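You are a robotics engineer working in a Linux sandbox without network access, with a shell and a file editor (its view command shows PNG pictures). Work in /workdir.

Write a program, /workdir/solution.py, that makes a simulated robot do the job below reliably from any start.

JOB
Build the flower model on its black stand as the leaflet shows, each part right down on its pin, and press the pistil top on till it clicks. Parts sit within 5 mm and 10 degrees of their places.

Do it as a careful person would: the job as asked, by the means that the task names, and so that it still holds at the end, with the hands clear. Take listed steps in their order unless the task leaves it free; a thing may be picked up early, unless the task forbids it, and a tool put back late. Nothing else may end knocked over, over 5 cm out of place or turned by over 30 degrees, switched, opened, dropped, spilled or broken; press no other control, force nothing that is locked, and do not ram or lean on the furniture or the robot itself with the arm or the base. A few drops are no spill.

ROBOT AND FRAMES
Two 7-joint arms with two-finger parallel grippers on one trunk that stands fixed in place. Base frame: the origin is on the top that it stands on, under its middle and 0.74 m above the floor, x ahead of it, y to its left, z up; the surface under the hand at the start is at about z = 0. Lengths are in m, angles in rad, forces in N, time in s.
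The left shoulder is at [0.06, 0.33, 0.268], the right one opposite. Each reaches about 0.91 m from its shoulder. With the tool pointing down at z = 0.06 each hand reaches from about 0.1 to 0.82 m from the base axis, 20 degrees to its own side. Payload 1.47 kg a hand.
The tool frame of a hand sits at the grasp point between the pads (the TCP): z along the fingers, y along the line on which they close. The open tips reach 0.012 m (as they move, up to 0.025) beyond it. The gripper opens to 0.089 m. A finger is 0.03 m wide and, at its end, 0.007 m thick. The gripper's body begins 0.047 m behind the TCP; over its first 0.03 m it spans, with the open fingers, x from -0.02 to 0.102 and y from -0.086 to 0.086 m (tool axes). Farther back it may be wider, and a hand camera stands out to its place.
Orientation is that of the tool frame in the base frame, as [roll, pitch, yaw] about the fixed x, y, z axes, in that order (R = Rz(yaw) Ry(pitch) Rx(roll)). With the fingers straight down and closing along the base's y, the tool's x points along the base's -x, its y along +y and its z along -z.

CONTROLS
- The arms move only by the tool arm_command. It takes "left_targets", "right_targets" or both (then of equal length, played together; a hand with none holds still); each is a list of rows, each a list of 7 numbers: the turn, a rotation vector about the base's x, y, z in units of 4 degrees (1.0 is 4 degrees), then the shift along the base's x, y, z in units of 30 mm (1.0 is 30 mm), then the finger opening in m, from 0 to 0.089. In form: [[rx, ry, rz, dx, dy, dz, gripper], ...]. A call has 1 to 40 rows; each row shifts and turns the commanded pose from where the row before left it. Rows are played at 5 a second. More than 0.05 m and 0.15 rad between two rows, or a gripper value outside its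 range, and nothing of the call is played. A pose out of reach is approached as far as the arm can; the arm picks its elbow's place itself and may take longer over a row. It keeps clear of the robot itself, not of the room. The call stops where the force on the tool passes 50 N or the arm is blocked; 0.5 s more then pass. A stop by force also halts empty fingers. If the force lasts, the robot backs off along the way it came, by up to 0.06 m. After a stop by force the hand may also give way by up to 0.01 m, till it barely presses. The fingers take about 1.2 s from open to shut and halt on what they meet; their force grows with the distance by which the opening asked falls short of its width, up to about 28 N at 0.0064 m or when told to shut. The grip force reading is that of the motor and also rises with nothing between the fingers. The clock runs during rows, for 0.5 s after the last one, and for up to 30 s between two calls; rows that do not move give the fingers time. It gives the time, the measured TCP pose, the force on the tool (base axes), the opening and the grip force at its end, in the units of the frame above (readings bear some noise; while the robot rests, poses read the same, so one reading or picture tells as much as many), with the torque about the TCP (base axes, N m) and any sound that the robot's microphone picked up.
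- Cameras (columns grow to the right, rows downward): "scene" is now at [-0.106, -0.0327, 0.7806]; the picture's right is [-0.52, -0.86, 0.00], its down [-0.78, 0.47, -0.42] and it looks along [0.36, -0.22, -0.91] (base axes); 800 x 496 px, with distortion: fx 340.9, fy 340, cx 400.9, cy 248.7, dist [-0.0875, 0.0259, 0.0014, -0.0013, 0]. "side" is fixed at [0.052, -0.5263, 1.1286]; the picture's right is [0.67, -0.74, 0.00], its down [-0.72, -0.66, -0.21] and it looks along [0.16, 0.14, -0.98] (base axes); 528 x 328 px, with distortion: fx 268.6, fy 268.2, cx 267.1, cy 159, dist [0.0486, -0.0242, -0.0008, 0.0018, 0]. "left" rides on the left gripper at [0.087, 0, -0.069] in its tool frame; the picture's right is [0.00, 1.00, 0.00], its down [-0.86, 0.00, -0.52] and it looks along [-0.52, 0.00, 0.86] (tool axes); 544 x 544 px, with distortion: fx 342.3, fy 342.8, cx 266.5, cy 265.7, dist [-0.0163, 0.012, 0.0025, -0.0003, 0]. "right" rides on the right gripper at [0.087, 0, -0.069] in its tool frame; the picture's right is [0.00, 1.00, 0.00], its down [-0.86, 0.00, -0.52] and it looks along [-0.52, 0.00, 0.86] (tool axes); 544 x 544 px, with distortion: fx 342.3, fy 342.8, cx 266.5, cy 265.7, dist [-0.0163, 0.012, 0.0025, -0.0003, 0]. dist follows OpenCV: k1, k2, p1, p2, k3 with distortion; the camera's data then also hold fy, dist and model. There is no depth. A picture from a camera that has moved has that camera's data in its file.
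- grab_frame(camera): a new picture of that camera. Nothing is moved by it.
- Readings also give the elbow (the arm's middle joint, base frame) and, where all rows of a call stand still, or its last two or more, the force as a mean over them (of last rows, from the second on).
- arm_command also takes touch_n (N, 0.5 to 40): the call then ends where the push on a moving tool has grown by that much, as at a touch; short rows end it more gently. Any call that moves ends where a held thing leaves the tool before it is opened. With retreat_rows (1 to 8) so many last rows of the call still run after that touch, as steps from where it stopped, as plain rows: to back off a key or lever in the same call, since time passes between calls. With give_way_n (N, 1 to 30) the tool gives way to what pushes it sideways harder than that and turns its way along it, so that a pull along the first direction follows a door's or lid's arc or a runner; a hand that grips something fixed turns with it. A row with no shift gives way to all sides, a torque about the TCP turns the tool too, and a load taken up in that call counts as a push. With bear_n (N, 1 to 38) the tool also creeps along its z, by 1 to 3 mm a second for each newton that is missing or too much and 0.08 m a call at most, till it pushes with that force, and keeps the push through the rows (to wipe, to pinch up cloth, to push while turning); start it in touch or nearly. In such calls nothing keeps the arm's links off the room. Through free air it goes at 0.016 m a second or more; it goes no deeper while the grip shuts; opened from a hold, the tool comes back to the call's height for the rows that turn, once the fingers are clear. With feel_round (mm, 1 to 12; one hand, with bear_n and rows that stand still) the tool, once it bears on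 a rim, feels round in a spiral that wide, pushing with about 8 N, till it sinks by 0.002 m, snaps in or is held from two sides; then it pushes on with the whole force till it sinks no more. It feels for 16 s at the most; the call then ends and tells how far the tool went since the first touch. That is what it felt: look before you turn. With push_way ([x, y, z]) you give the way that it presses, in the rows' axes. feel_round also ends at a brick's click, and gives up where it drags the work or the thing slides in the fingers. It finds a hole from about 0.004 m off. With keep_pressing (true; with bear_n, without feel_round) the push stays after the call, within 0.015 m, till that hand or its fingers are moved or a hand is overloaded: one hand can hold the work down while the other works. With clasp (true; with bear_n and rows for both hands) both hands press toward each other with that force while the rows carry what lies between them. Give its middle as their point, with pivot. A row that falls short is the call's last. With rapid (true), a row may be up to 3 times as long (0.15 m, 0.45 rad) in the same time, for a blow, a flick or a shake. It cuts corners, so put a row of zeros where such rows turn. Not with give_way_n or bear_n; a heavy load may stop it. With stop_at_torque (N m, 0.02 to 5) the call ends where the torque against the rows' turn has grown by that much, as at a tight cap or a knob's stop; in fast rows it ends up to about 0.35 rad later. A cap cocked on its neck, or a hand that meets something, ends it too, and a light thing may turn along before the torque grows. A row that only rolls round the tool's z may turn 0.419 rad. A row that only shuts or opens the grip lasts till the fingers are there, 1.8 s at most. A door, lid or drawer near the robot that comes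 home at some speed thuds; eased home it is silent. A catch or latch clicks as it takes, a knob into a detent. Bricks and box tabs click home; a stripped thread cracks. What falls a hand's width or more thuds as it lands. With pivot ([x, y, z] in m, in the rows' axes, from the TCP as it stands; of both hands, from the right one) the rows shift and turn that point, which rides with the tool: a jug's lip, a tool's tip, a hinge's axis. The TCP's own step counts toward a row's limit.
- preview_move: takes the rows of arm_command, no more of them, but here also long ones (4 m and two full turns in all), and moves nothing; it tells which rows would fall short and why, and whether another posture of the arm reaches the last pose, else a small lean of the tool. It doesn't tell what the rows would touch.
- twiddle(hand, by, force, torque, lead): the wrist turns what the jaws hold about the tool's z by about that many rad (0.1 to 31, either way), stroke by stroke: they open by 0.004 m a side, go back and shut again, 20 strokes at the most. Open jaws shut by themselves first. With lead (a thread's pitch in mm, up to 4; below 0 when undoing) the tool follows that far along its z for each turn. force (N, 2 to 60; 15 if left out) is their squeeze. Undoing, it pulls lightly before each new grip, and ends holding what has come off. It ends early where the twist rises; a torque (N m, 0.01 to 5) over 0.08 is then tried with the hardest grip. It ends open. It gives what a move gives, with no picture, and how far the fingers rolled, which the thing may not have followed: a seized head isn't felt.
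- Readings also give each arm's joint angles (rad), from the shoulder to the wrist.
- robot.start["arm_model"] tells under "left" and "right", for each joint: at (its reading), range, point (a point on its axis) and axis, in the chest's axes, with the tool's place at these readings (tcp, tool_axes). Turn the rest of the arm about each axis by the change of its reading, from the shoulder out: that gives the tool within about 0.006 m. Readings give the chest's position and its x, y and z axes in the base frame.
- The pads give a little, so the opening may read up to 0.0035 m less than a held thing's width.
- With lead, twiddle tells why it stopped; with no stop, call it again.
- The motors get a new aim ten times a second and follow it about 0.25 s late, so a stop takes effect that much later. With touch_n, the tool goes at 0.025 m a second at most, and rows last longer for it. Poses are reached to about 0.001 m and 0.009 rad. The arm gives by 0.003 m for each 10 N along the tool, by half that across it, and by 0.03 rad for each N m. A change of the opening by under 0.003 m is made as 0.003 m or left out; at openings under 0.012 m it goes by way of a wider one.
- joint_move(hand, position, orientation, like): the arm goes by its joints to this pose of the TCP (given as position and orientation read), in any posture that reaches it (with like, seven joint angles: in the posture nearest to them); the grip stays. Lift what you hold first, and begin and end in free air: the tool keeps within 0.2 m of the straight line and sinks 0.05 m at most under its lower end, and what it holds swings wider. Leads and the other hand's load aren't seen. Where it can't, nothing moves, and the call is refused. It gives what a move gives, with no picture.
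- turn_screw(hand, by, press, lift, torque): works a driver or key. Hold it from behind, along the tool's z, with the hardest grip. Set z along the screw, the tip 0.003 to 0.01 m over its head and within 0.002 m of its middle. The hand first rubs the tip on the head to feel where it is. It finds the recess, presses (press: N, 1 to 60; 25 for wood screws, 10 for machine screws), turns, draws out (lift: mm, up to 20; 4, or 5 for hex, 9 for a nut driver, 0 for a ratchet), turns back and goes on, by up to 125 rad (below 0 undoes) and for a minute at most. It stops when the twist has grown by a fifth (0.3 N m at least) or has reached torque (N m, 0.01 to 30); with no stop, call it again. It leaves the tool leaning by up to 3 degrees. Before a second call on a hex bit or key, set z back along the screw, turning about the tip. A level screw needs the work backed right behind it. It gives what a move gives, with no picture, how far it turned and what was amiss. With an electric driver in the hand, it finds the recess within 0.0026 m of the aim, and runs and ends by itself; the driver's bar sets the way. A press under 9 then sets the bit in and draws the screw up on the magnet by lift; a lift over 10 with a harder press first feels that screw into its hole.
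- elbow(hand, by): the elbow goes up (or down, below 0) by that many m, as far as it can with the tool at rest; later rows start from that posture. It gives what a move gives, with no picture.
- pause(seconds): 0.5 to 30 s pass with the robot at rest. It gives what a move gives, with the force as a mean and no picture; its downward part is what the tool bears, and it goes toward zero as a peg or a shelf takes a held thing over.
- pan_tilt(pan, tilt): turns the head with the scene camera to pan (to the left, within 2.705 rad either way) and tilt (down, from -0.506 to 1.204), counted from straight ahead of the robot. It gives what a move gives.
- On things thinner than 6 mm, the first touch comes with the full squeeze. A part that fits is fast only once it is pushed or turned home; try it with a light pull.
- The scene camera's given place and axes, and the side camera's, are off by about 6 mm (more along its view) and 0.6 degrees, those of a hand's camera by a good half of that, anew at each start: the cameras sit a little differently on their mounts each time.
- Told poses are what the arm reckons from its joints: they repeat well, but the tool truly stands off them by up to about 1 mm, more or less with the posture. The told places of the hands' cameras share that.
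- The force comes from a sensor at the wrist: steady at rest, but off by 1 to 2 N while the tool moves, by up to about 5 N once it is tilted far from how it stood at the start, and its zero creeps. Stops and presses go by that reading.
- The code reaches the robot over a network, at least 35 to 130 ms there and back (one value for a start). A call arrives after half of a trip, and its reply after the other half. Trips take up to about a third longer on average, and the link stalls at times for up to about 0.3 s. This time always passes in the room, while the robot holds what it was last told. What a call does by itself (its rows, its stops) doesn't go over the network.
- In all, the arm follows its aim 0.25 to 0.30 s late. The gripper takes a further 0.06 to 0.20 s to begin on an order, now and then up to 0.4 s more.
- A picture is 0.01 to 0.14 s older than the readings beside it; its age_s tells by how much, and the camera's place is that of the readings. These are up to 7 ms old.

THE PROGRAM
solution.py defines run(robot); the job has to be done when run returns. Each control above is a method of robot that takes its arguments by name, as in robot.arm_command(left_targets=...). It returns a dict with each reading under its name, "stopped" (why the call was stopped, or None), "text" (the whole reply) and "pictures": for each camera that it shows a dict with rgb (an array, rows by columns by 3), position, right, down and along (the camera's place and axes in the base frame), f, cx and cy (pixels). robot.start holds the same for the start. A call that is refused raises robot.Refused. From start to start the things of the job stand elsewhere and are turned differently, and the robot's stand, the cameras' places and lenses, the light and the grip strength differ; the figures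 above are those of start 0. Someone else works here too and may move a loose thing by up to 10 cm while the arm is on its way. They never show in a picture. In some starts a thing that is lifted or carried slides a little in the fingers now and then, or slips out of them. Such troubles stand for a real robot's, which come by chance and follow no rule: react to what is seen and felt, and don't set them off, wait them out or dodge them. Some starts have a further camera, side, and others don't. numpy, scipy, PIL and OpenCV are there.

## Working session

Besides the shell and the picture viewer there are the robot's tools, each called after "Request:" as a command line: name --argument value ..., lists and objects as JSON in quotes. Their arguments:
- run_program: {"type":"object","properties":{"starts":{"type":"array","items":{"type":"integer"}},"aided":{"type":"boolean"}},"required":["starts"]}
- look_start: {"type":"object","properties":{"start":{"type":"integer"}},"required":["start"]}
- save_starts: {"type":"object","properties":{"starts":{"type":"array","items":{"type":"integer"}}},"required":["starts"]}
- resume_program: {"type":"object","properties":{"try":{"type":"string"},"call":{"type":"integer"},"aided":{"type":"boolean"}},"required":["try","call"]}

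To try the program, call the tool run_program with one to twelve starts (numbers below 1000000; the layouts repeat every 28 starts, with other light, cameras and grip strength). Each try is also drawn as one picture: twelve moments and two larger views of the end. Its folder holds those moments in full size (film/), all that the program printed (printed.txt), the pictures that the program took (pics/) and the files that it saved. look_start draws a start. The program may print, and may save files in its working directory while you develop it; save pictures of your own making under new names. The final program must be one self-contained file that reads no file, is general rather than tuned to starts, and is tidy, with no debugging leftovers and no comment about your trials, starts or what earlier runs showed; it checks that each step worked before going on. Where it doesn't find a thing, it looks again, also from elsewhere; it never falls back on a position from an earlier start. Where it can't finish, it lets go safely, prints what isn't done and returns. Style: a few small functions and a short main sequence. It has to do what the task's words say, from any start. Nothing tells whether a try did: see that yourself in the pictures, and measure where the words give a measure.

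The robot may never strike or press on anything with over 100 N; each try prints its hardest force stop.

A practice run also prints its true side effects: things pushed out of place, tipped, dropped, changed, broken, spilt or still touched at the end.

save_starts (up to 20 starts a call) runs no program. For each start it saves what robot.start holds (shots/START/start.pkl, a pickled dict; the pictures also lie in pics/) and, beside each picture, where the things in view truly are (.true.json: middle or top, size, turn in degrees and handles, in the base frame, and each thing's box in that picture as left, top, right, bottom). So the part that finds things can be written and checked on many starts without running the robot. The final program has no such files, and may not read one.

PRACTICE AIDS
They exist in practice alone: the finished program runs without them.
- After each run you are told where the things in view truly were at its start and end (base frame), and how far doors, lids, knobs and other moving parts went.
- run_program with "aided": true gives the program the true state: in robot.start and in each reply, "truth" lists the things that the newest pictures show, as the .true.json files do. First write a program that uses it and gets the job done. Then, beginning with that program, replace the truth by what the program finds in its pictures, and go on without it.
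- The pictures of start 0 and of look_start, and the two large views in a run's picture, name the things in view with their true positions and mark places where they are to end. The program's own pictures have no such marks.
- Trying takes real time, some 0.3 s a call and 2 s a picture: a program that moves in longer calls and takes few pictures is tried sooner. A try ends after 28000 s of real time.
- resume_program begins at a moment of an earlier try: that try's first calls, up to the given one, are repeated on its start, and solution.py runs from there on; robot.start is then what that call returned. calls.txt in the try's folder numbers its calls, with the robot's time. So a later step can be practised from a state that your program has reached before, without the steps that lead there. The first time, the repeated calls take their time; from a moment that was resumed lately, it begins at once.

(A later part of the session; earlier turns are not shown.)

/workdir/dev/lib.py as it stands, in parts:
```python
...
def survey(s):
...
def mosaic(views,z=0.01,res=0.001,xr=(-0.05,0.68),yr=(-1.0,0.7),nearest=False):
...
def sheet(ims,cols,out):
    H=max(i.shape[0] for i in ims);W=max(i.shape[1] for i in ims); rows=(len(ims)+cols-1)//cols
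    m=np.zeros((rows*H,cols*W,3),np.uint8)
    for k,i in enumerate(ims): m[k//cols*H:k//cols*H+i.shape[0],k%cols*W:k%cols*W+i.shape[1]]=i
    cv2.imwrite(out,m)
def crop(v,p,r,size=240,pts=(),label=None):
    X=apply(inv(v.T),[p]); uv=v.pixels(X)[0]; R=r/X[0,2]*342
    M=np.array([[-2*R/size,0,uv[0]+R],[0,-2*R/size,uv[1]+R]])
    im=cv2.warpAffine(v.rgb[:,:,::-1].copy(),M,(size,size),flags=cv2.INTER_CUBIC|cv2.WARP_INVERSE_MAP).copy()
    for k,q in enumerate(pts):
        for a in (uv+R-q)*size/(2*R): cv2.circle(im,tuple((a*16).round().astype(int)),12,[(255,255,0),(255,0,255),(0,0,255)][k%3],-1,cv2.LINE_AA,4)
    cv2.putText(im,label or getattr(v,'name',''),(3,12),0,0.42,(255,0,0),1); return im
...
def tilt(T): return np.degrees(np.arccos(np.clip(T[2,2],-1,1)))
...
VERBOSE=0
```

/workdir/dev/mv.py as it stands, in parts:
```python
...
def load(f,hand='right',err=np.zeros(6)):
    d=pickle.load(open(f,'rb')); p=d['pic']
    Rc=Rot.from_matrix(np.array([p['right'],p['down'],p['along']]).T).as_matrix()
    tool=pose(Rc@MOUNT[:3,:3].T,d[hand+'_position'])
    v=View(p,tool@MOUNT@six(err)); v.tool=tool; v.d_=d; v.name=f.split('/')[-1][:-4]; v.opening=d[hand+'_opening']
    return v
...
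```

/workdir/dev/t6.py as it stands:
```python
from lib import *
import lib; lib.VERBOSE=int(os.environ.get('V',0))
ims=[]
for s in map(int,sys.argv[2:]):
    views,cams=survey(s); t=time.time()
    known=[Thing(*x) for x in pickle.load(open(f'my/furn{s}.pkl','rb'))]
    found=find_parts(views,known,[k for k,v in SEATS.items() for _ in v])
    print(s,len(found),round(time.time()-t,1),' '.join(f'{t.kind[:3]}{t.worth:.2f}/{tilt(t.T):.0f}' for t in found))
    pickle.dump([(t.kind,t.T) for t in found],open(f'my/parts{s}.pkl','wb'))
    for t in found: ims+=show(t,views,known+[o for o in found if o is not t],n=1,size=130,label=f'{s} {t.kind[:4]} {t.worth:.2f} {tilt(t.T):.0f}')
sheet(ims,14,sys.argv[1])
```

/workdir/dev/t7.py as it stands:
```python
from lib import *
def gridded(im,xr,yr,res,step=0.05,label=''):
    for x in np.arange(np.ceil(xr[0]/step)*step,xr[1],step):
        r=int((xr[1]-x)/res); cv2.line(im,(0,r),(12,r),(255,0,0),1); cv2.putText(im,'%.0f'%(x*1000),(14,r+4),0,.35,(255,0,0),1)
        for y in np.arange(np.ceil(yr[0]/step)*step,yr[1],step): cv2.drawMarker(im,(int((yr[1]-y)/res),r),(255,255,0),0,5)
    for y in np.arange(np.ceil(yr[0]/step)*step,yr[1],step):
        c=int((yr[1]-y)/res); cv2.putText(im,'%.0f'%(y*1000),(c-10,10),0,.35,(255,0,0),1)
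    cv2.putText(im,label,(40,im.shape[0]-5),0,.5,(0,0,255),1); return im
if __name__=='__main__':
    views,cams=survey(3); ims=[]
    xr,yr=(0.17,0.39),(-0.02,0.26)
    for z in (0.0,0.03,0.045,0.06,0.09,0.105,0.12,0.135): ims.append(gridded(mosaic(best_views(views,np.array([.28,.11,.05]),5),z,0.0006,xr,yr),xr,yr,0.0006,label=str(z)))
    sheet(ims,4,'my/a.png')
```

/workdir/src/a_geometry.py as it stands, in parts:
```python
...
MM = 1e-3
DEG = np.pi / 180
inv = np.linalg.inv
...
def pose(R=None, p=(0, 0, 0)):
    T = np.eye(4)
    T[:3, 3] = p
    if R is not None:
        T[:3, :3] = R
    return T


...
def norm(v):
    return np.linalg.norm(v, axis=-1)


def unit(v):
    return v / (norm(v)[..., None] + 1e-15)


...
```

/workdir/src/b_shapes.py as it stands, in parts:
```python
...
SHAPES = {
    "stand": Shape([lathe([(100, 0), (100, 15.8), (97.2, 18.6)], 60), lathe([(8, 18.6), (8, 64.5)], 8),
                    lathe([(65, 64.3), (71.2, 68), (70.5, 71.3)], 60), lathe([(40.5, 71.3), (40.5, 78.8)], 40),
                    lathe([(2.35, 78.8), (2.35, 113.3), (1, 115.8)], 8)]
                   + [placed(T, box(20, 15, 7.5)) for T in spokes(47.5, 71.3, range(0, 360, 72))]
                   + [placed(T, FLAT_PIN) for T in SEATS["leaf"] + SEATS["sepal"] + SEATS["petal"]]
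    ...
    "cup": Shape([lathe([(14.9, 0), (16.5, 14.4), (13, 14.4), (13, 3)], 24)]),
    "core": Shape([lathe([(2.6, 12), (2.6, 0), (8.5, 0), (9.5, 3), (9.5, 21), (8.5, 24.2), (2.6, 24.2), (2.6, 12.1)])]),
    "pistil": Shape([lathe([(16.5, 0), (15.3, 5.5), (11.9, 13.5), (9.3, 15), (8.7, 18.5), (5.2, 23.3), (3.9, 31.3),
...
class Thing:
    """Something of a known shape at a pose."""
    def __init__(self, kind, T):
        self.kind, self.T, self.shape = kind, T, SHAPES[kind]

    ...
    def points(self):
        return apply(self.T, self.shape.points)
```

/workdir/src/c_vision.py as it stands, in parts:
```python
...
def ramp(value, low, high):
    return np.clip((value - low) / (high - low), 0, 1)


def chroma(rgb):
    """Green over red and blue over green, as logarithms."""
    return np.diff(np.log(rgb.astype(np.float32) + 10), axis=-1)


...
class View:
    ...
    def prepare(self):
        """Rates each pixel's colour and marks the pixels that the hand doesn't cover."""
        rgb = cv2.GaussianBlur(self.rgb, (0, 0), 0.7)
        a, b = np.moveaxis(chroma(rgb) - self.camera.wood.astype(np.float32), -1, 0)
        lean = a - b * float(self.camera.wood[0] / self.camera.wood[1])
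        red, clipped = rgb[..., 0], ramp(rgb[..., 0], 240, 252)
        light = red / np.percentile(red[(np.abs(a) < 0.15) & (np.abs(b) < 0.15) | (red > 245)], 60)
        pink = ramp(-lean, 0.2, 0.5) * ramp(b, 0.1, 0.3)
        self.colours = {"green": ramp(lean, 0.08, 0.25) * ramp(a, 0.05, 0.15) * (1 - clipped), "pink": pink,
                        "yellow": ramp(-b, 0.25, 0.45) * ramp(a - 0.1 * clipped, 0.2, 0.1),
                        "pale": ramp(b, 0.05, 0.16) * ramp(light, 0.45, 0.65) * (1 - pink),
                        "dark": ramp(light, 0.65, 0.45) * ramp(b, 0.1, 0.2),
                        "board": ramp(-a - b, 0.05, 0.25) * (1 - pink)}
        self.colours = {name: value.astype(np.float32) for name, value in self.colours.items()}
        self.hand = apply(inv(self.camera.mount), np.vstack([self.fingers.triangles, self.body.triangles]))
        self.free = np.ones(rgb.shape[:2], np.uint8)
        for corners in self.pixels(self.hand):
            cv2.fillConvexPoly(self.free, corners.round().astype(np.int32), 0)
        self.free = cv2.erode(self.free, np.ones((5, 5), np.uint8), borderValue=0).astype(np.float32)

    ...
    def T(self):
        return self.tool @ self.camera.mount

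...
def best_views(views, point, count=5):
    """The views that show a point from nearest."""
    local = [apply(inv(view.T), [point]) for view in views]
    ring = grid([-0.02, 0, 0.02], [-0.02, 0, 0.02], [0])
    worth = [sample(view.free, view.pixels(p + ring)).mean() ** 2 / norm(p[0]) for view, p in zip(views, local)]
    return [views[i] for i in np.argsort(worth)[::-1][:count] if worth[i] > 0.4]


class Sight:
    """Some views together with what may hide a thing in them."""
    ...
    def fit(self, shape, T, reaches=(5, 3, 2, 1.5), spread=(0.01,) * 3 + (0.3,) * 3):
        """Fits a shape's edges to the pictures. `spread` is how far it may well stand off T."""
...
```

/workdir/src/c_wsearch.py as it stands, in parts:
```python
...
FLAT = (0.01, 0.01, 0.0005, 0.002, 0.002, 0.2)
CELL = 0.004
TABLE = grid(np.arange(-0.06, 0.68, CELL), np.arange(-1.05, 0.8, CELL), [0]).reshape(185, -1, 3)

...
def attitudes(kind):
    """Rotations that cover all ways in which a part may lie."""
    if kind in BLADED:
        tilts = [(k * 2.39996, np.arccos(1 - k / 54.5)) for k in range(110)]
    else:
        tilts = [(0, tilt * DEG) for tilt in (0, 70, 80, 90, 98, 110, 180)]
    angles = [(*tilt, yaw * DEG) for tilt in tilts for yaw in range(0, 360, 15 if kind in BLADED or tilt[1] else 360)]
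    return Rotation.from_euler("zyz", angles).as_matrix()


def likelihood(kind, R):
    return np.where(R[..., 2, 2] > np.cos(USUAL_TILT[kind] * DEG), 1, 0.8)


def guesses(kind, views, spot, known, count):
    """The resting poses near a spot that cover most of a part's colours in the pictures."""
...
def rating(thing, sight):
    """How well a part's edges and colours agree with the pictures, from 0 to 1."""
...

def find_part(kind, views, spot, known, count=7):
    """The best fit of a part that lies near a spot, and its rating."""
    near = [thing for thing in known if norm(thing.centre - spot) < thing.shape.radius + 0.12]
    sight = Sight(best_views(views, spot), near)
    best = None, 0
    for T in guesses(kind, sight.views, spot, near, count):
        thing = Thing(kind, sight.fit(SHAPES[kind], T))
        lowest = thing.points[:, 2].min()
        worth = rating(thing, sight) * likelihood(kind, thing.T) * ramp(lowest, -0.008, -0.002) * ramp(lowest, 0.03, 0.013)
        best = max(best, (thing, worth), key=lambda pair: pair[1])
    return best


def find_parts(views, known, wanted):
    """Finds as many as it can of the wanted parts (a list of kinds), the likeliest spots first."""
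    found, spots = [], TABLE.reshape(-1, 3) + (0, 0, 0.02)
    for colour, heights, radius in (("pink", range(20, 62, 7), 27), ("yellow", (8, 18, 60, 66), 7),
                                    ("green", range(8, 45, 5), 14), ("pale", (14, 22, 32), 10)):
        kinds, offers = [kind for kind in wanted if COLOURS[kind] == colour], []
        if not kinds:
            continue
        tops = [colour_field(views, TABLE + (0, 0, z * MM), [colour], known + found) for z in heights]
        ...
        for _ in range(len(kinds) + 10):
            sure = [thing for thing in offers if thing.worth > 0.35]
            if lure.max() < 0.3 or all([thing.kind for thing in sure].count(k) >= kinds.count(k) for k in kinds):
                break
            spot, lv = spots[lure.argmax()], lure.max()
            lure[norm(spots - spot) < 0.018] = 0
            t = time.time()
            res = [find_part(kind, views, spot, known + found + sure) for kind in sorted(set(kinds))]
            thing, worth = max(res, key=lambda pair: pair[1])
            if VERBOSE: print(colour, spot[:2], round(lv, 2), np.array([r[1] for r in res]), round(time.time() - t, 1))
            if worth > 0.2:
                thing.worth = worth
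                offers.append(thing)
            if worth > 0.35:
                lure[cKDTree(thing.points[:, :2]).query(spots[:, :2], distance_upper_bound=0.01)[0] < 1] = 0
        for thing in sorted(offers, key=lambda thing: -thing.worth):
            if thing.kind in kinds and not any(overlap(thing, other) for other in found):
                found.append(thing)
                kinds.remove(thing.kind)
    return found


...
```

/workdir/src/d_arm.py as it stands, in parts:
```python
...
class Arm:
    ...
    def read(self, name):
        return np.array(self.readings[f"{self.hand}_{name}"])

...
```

```bash
cd /workdir; sed -i 's/rgb = cv2.GaussianBlur(self.rgb, (0, 0), 0.7)/rgb = cv2.GaussianBlur(self.rgb.astype(np.float32), (0, 0), 0.7)/' src/c_vision.py; V=1 python dev/t6.py my/a.png 1 | tail -n +11; (python dev/t6.py my/a.png 0 1 2 3 4 5 6 > my/o1.txt & python dev/t6.py my/b.png 7 8 9 10 11 12 13 > my/o2.txt; wait; cat my/o1.txt my/o2.txt)
```

```text
green [0.41 0.34] 1.5 [0.11 0.74 0.19 0.27] 1.6
green [ 0.15 -0.59] 1.5 [0.13 0.54 0.15 0.19] 1.7
green [ 0.16 -0.39] 1.49 [0.52 0.13 0.31 0.26] 1.3
green [ 0.5  -0.47] 1.49 [0.15 0.2  0.12 0.5 ] 1.4
green [ 0.14 -0.46] 1.48 [0.19 0.11 0.14 0.55] 1.5
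green [ 0.25 -0.62] 1.47 [0.25 0.11 0.14 0.51] 1.8
green [ 0.11 -0.19] 1.47 [0.2  0.14 0.16 0.65] 1.9
green [ 0.47 -0.33] 1.42 [0.13 0.09 0.15 0.45] 1.6
green [ 0.27 -0.52] 1.4 [0.14 0.17 0.43 0.19] 1.8
pale [ 0.47 -0.33] 0.67 [0] 0.0
pale [0.2  0.48] 0.67 [0.04] 0.1
pale [ 0.54 -0.65] 0.63 [0.05] 0.1
pale [0.45 0.31] 0.6 [0] 0.0
pale [ 0.28 -0.61] 0.6 [0] 0.0
pale [0.28 0.21] 0.59 [0] 0.0
pale [ 0.18 -0.47] 0.57 [0] 0.0
pale [0.11 0.35] 0.56 [0.1] 0.3
pale [ 0.42 -0.32] 0.55 [0] 0.0
pale [0.   0.05] 0.54 [0.14] 0.1
pale [-0.02  0.32] 0.53 [0.07] 0.2
1 19 23.6 pet0.73/39 pet0.72/3 pet0.71/3 pet0.70/3 pet0.69/2 sta0.53/1 sta0.50/1 sta0.49/0 sta0.42/1 sta0.41/1 lea0.74/49 sep0.65/16 sep0.55/16 lea0.54/49 cup0.52/3 sep0.51/15 sep0.50/16 sep0.45/77 pis0.43/98
0 20 32.6 pet0.75/2 pet0.73/3 pet0.68/2 pet0.67/3 pet0.62/32 sta0.58/1 sta0.44/1 sta0.44/1 sta0.44/2 sta0.43/1 lea0.80/25 sep0.60/4 sep0.56/16 lea0.56/50 sep0.55/18 sep0.55/24 pis0.54/96 sep0.53/26 cup0.50/8 cor0.26/75
1 19 35.9 pet0.73/39 pet0.72/3 pet0.71/3 pet0.70/3 pet0.69/2 sta0.53/1 sta0.50/1 sta0.49/0 sta0.42/1 sta0.41/1 lea0.74/49 sep0.65/16 sep0.55/16 lea0.54/49 cup0.52/3 sep0.51/15 sep0.50/16 sep0.45/77 pis0.43/98
2 20 42.1 pet0.64/3 pet0.63/32 pet0.54/3 pet0.53/3 pet0.42/3 sta0.72/0 sta0.71/0 sta0.70/0 sta0.66/0 sta0.64/0 sep0.73/26 pis0.71/97 sep0.71/17 sep0.67/17 sep0.60/16 cup0.57/6 lea0.56/17 sep0.56/75 lea0.55/77 cor0.30/86
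3 20 30.0 pet0.69/3 pet0.69/3 pet0.66/3 pet0.65/38 pet0.58/33 sta0.74/0 sta0.69/0 sta0.68/0 sta0.62/0 sta0.59/1 sep0.80/17 sep0.79/17 lea0.75/1 sep0.74/16 sep0.72/16 lea0.68/49 cup0.65/9 pis0.65/98 sep0.58/74 cor0.60/2
4 20 36.6 pet0.64/3 pet0.63/3 pet0.62/3 pet0.61/3 pet0.59/3 sta0.60/0 sta0.60/0 sta0.59/1 sta0.58/1 sta0.58/0 sep0.74/16 sep0.66/16 lea0.64/26 sep0.59/16 sep0.59/11 sep0.55/18 lea0.54/49 cup0.51/7 pis0.49/98 cor0.27/92
5 20 33.1 pet0.69/3 pet0.66/30 pet0.66/32 pet0.65/2 pet0.57/32 sta0.65/0 sta0.60/1 sta0.57/1 sta0.56/0 sta0.55/1 lea0.77/23 lea0.77/1 sep0.71/16 sep0.68/17 sep0.61/15 cup0.60/12 sep0.58/18 sep0.51/12 pis0.45/97 cor0.32/37
6 20 33.3 pet0.73/38 pet0.71/3 pet0.68/3 pet0.67/3 pet0.66/2 sta0.71/0 sta0.69/0 sta0.64/0 sta0.64/0 sta0.61/0 sep0.85/17 sep0.80/16 sep0.73/26 sep0.71/17 lea0.66/48 sep0.66/26 lea0.64/11 pis0.61/97 cup0.57/17 cor0.61/89
7 20 33.0 pet0.61/5 pet0.61/32 pet0.59/4 pet0.49/4 pet0.38/33 sta0.60/1 sta0.59/1 sta0.57/1 sta0.56/1 sta0.53/1 sep0.74/15 lea0.73/0 sep0.70/17 sep0.69/18 cup0.68/2 sep0.66/17 lea0.62/23 sep0.62/16 pis0.59/97 cor0.34/89
8 20 37.8 pet0.66/3 pet0.66/3 pet0.65/3 pet0.63/38 pet0.63/3 sta0.62/1 sta0.61/0 sta0.58/0 sta0.56/0 sta0.55/0 sep0.67/17 sep0.65/16 sep0.65/1 sep0.61/7 lea0.60/64 lea0.55/48 sep0.53/12 cup0.48/10 pis0.38/2 cor0.29/72
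9 20 33.4 pet0.55/39 pet0.44/4 pet0.42/38 pet0.41/3 pet0.41/30 sta0.64/1 sta0.60/0 sta0.60/0 sta0.57/0 sta0.52/0 sep0.80/17 lea0.76/40 cup0.73/1 sep0.61/15 pis0.59/97 sep0.51/74 lea0.49/46 sep0.45/13 sep0.40/21 cor0.41/86
10 20 33.8 pet0.75/3 pet0.74/3 pet0.74/3 pet0.72/3 pet0.57/34 sta0.69/0 sta0.65/0 sta0.63/1 sta0.63/1 sta0.62/1 sep0.82/17 sep0.81/27 sep0.77/16 sep0.76/17 sep0.75/17 lea0.73/24 pis0.70/87 cup0.65/2 lea0.65/47 cor0.48/177
11 20 34.0 pet0.74/38 pet0.63/3 pet0.61/3 pet0.58/3 pet0.57/3 sta0.67/0 sta0.66/0 sta0.62/1 sta0.61/0 sta0.60/0 lea0.74/1 sep0.69/17 sep0.65/16 sep0.65/13 lea0.64/47 sep0.63/16 sep0.62/15 cup0.61/3 pis0.52/1 cor0.48/4
12 20 34.3 pet0.72/3 pet0.71/38 pet0.69/3 pet0.68/3 pet0.67/3 sta0.66/1 sta0.64/1 sta0.63/1 sta0.62/1 sta0.62/1 lea0.79/1 sep0.75/8 cup0.74/0 sep0.74/1 pis0.73/98 sep0.72/17 lea0.70/47 sep0.70/16 sep0.68/16 cor0.47/179
13 20 37.8 pet0.76/3 pet0.72/3 pet0.71/3 pet0.71/3 pet0.60/27 sta0.62/1 sta0.60/1 sta0.60/1 sta0.53/1 sta0.29/2 lea0.72/24 lea0.70/23 sep0.69/16 pis0.66/104 sep0.66/16 sep0.66/17 sep0.65/19 sep0.65/25 cup0.61/12 cor0.61/89
```

View /workdir/my/b.png

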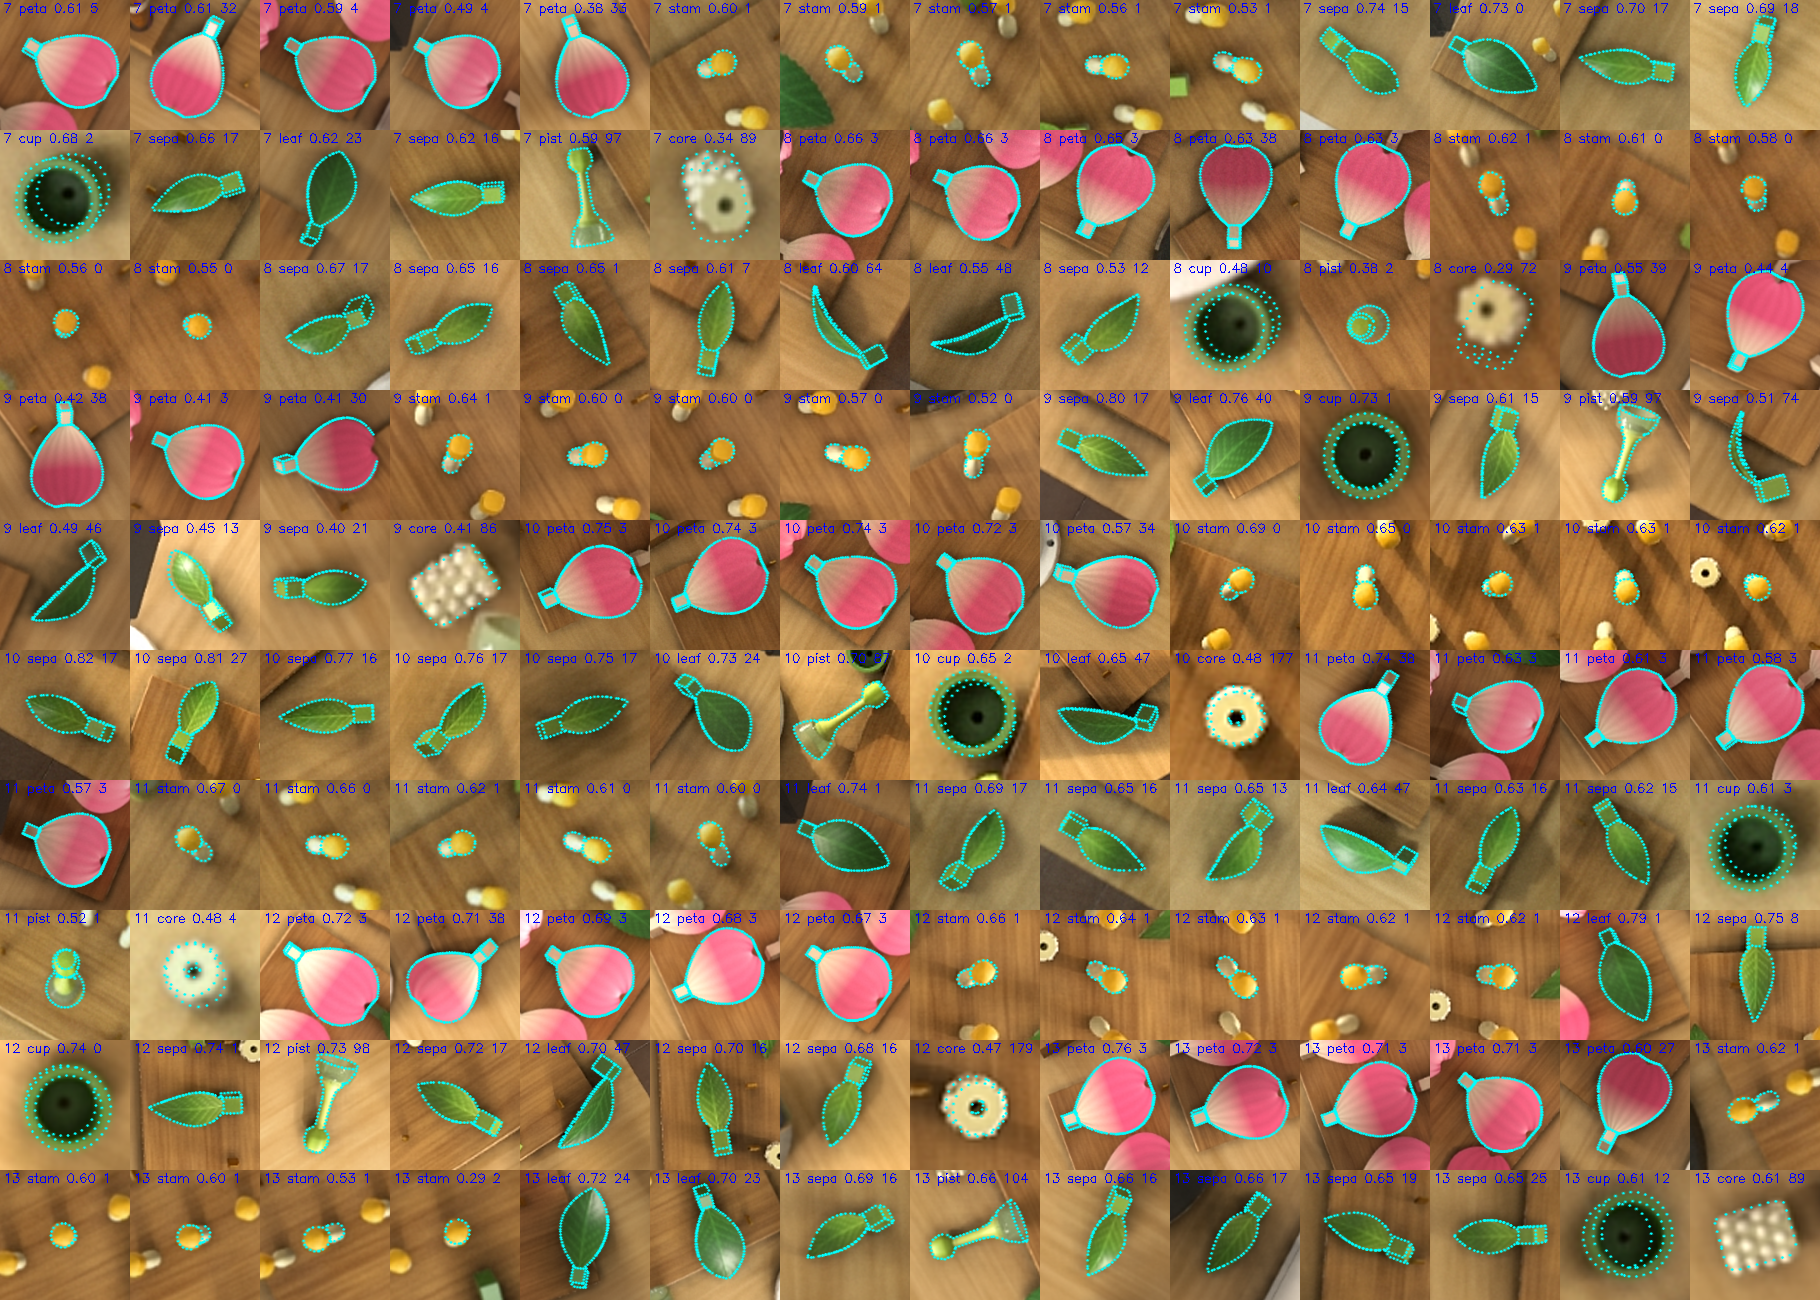

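```bash
cd /workdir; cat > dev/t7b.py <<'E'
from lib import *
ims=[]
for s in range(14):
    views,cams=survey(s); P=dict(pickle.load(open(f'my/parts{s}.pkl','rb')))
    p=Thing('core',P['core']).centre if 'core' in P else np.array([.361,-.269,.012])
    for v in best_views(views,p,2):
        ims.append(crop(v,p,0.028,130,label=str(s)))
        rgb=cv2.GaussianBlur(v.rgb.astype(np.float32),(0,0),.7); ab=chroma(rgb)-v.camera.wood; keep=v.rgb
        v.rgb=np.clip(np.dstack([ab[...,0]*0,ab[...,0],ab[...,1]])*700+70,0,255).astype(np.uint8); ims.append(crop(v,p,0.028,130,label=' '))
        v.rgb=(np.dstack([v.colours['pale']]*3)*255).astype(np.uint8); ims.append(crop(v,p,0.028,130,label=' ')); v.rgb=keep
sheet(ims,12,'my/a.png')
E
python dev/t7b.py
```

```text
(no output)
```

View /workdir/my/a.png

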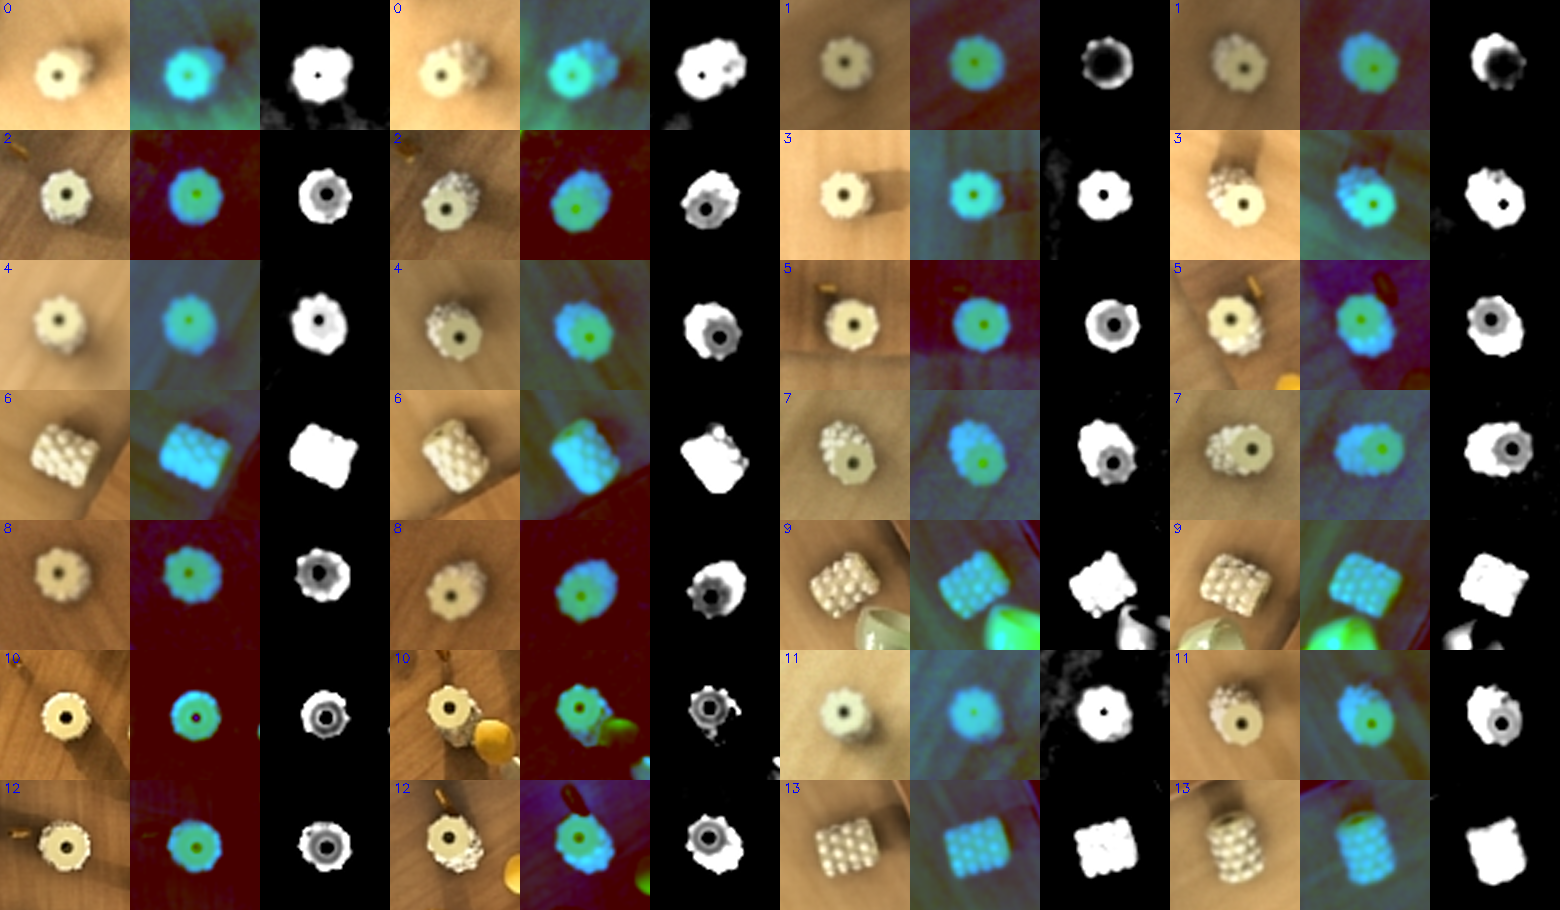

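```bash
cd /workdir; python - <<'E'
s=open('src/c_vision.py').read()
s=s.replace('''"pale": ramp(b, 0.05, 0.16) * ramp(light, 0.45, 0.65) * (1 - pink),''','''"pale": ramp(a + b, 0.1, 0.21) * ramp(a - b, 0.3, 0.2) * ramp(light, 0.45, 0.65),''')
open('src/c_vision.py','w').write(s)
s=open('src/c_wsearch.py').read()
s=s.replace('''        tilts = [(0, tilt * DEG) for tilt in (0, 70, 80, 90, 98, 110, 180)]''','''        tilts = [(0, tilt * DEG) for tilt in ((0, 90) if kind == "core" else (0, 70, 80, 90, 98, 110, 180))]''')
a=s.index("def find_part("); b=s.index("def find_parts")
s=s[:a]+'''def levelled(T):
    """The pose without its tilt, or with its axis level if it lies."""
    axis = T[:3, 2]
    aim = np.array([0, 0, np.sign(axis[2])]) if abs(axis[2]) > 0.7 else unit(axis * (1, 1, 0))
    return pose(Rotation.align_vectors(aim, axis)[0].as_matrix() @ T[:3, :3], T[:3, 3])


def refine(kind, sight, T):
    """A part fitted from a first guess, with its rating as `worth`."""
    shape = SHAPES[kind]
    fits = [(Thing(kind, sight.fit(shape, T)), 1)]
    if kind in ("cup", "core"):
        middle = pose(p=shape.centre)
        fits.append((Thing(kind, sight.fit(shape, levelled(T @ middle) @ inv(middle), spread=LEVEL)), 1.15))
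    for thing, bonus in fits:
        lowest = thing.points[:, 2].min()
        thing.worth = (bonus * rating(thing, sight) * likelihood(kind, thing.T)
                       * ramp(lowest, -0.008, -0.002) * ramp(lowest, 0.03, 0.013))
    return max((thing for thing, _ in fits), key=lambda thing: thing.worth)


def find_part(kind, views, spot, known, hints=()):
    """The best fit of a part that lies near a spot."""
    near = [thing for thing in known if norm(thing.centre - spot) < thing.shape.radius + 0.12]
    sight = Sight(best_views(views, spot), near)
    starts = list(hints) + (guesses(kind, sight.views, spot, near, 7) if sight.views else [])
    return max((refine(kind, sight, T) for T in starts), key=lambda thing: thing.worth, default=Thing(kind, pose(p=spot)))


'''+s[b:]
s=s.replace('''            thing, worth = max(res, key=lambda pair: pair[1])
            if VERBOSE: print(colour, spot[:2], round(lv, 2), np.array([r[1] for r in res]), round(time.time() - t, 1))
            if worth > 0.2:
                thing.worth = worth
                offers.append(thing)
            if worth > 0.35:''','''            thing = max(res, key=lambda thing: thing.worth)
            if VERBOSE: print(colour, spot[:2], round(lv, 2), np.array([r.worth for r in res]), round(time.time() - t, 1))
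            if thing.worth > 0.2:
                offers.append(thing)
            if thing.worth > 0.35:''')
s=s.replace("CELL = 0.004\n","LEVEL = (0.01, 0.01, 0.01, 0.001, 0.001, 0.3)\nCELL = 0.004\n")
open('src/c_wsearch.py','w').write(s)
s=open('src/b_shapes.py').read()
s=s.replace("        self.kind, self.T, self.shape = kind, T, SHAPES[kind]","        self.kind, self.T, self.shape, self.worth = kind, T, SHAPES[kind], 0.0")
s=s.replace("(8.5, 0), (9.5, 3), (9.5, 21), (8.5, 24.2)","(9, 0), (9.9, 2), (9.9, 22.2), (9, 24.2)")
open('src/b_shapes.py','w').write(s)
E
cat > dev/t9.py <<'E'
from lib import *
import lib; lib.VERBOSE=int(os.environ.get('V',0))
for s in range(14):
    views,cams=survey(s); t=time.time()
    known=[Thing(*x) for x in pickle.load(open(f'my/furn{s}.pkl','rb'))]; P=[Thing(*x) for x in pickle.load(open(f'my/parts{s}.pkl','rb')) if x[0] not in ('core','cup')]
    found=find_parts(views,known+P,['cup','core'])
    print(s,round(time.time()-t,1),' '.join(f'{t.kind}{t.worth:.2f}/{tilt(t.T):.0f} {t.centre/MM}' for t in found))
    pickle.dump([(t.kind,t.T) for t in P+found],open(f'my/parts{s}.pkl','wb'))
E
python dev/t9.py
cat > dev/t7b.py <<'E'
from lib import *
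from t7 import gridded
views,cams=survey(12); ims=[]
xr,yr=(-0.12,0.14),(-0.13,0.13)
for z in (0.0,0.015,0.03,0.045,0.06,0.08,0.1,0.13): ims.append(gridded(mosaic(best_views(views,np.array([.02,0,.05]),5),z,0.0007,xr,yr),xr,yr,0.0007,label=str(z)))
for v in best_views(views,np.array([.02,0,.05]),4): ims.append(crop(v,(0,0,.06),.13,370))
sheet(ims,4,'my/a.png')
E
python dev/t7b.py
```

```text
0 5.8 cup0.59/0 [ 175.36 -282.45    6.79] core0.30/74 [ 132.64 -410.02   11.79]
1 3.4 cup0.57/0 [ 156.64 -394.4     6.76] core0.63/0 [ 359.81 -268.06   12.41]
2 3.8 cup0.65/0 [ 259.39 -399.19   11.15] core0.79/0 [ 388.05 -567.18   21.7 ]
3 2.9 cup0.82/0 [ 371.02 -677.25   17.86] core0.74/0 [ 103.74 -782.28   12.38]
4 3.5 cup0.62/0 [ 134.46 -433.39    8.19] core0.66/0 [ 179.56 -177.84   11.61]
5 3.9 cup0.76/0 [456.94  29.21   7.2 ] core0.59/0 [ 367.63 -233.69   21.44]
6 3.0 cup0.78/0 [  45.6  -544.28    7.66] core0.81/90 [ 212.97 -549.23    9.59]
7 2.8 cup0.79/0 [  56.83 -440.56    8.2 ] core0.77/0 [ 558.4  -519.97   11.85]
8 3.4 cup0.57/0 [  51.19 -409.92    9.15] core0.66/0 [ 209.66 -359.85   21.88]
9 3.6 cup0.85/0 [ 258.11 -443.31   16.54] core0.48/90 [ 186.2  -408.67    8.56]
10 3.0 cup0.74/0 [ 152.34 -221.52    7.55] core0.84/0 [ 248.55 -255.59   21.55]
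11 3.1 cup0.68/0 [ 156.63 -424.35    6.54] core0.59/0 [ 158.92 -210.09    9.25]
12 3.8 cup0.86/0 [124.38  47.38   6.59] core0.78/0 [ 370.34 -208.19   22.09]
13 3.4 cup0.70/0 [ 326.84 -391.66    7.69] core0.69/90 [ 140.38 -113.67    9.28]
```

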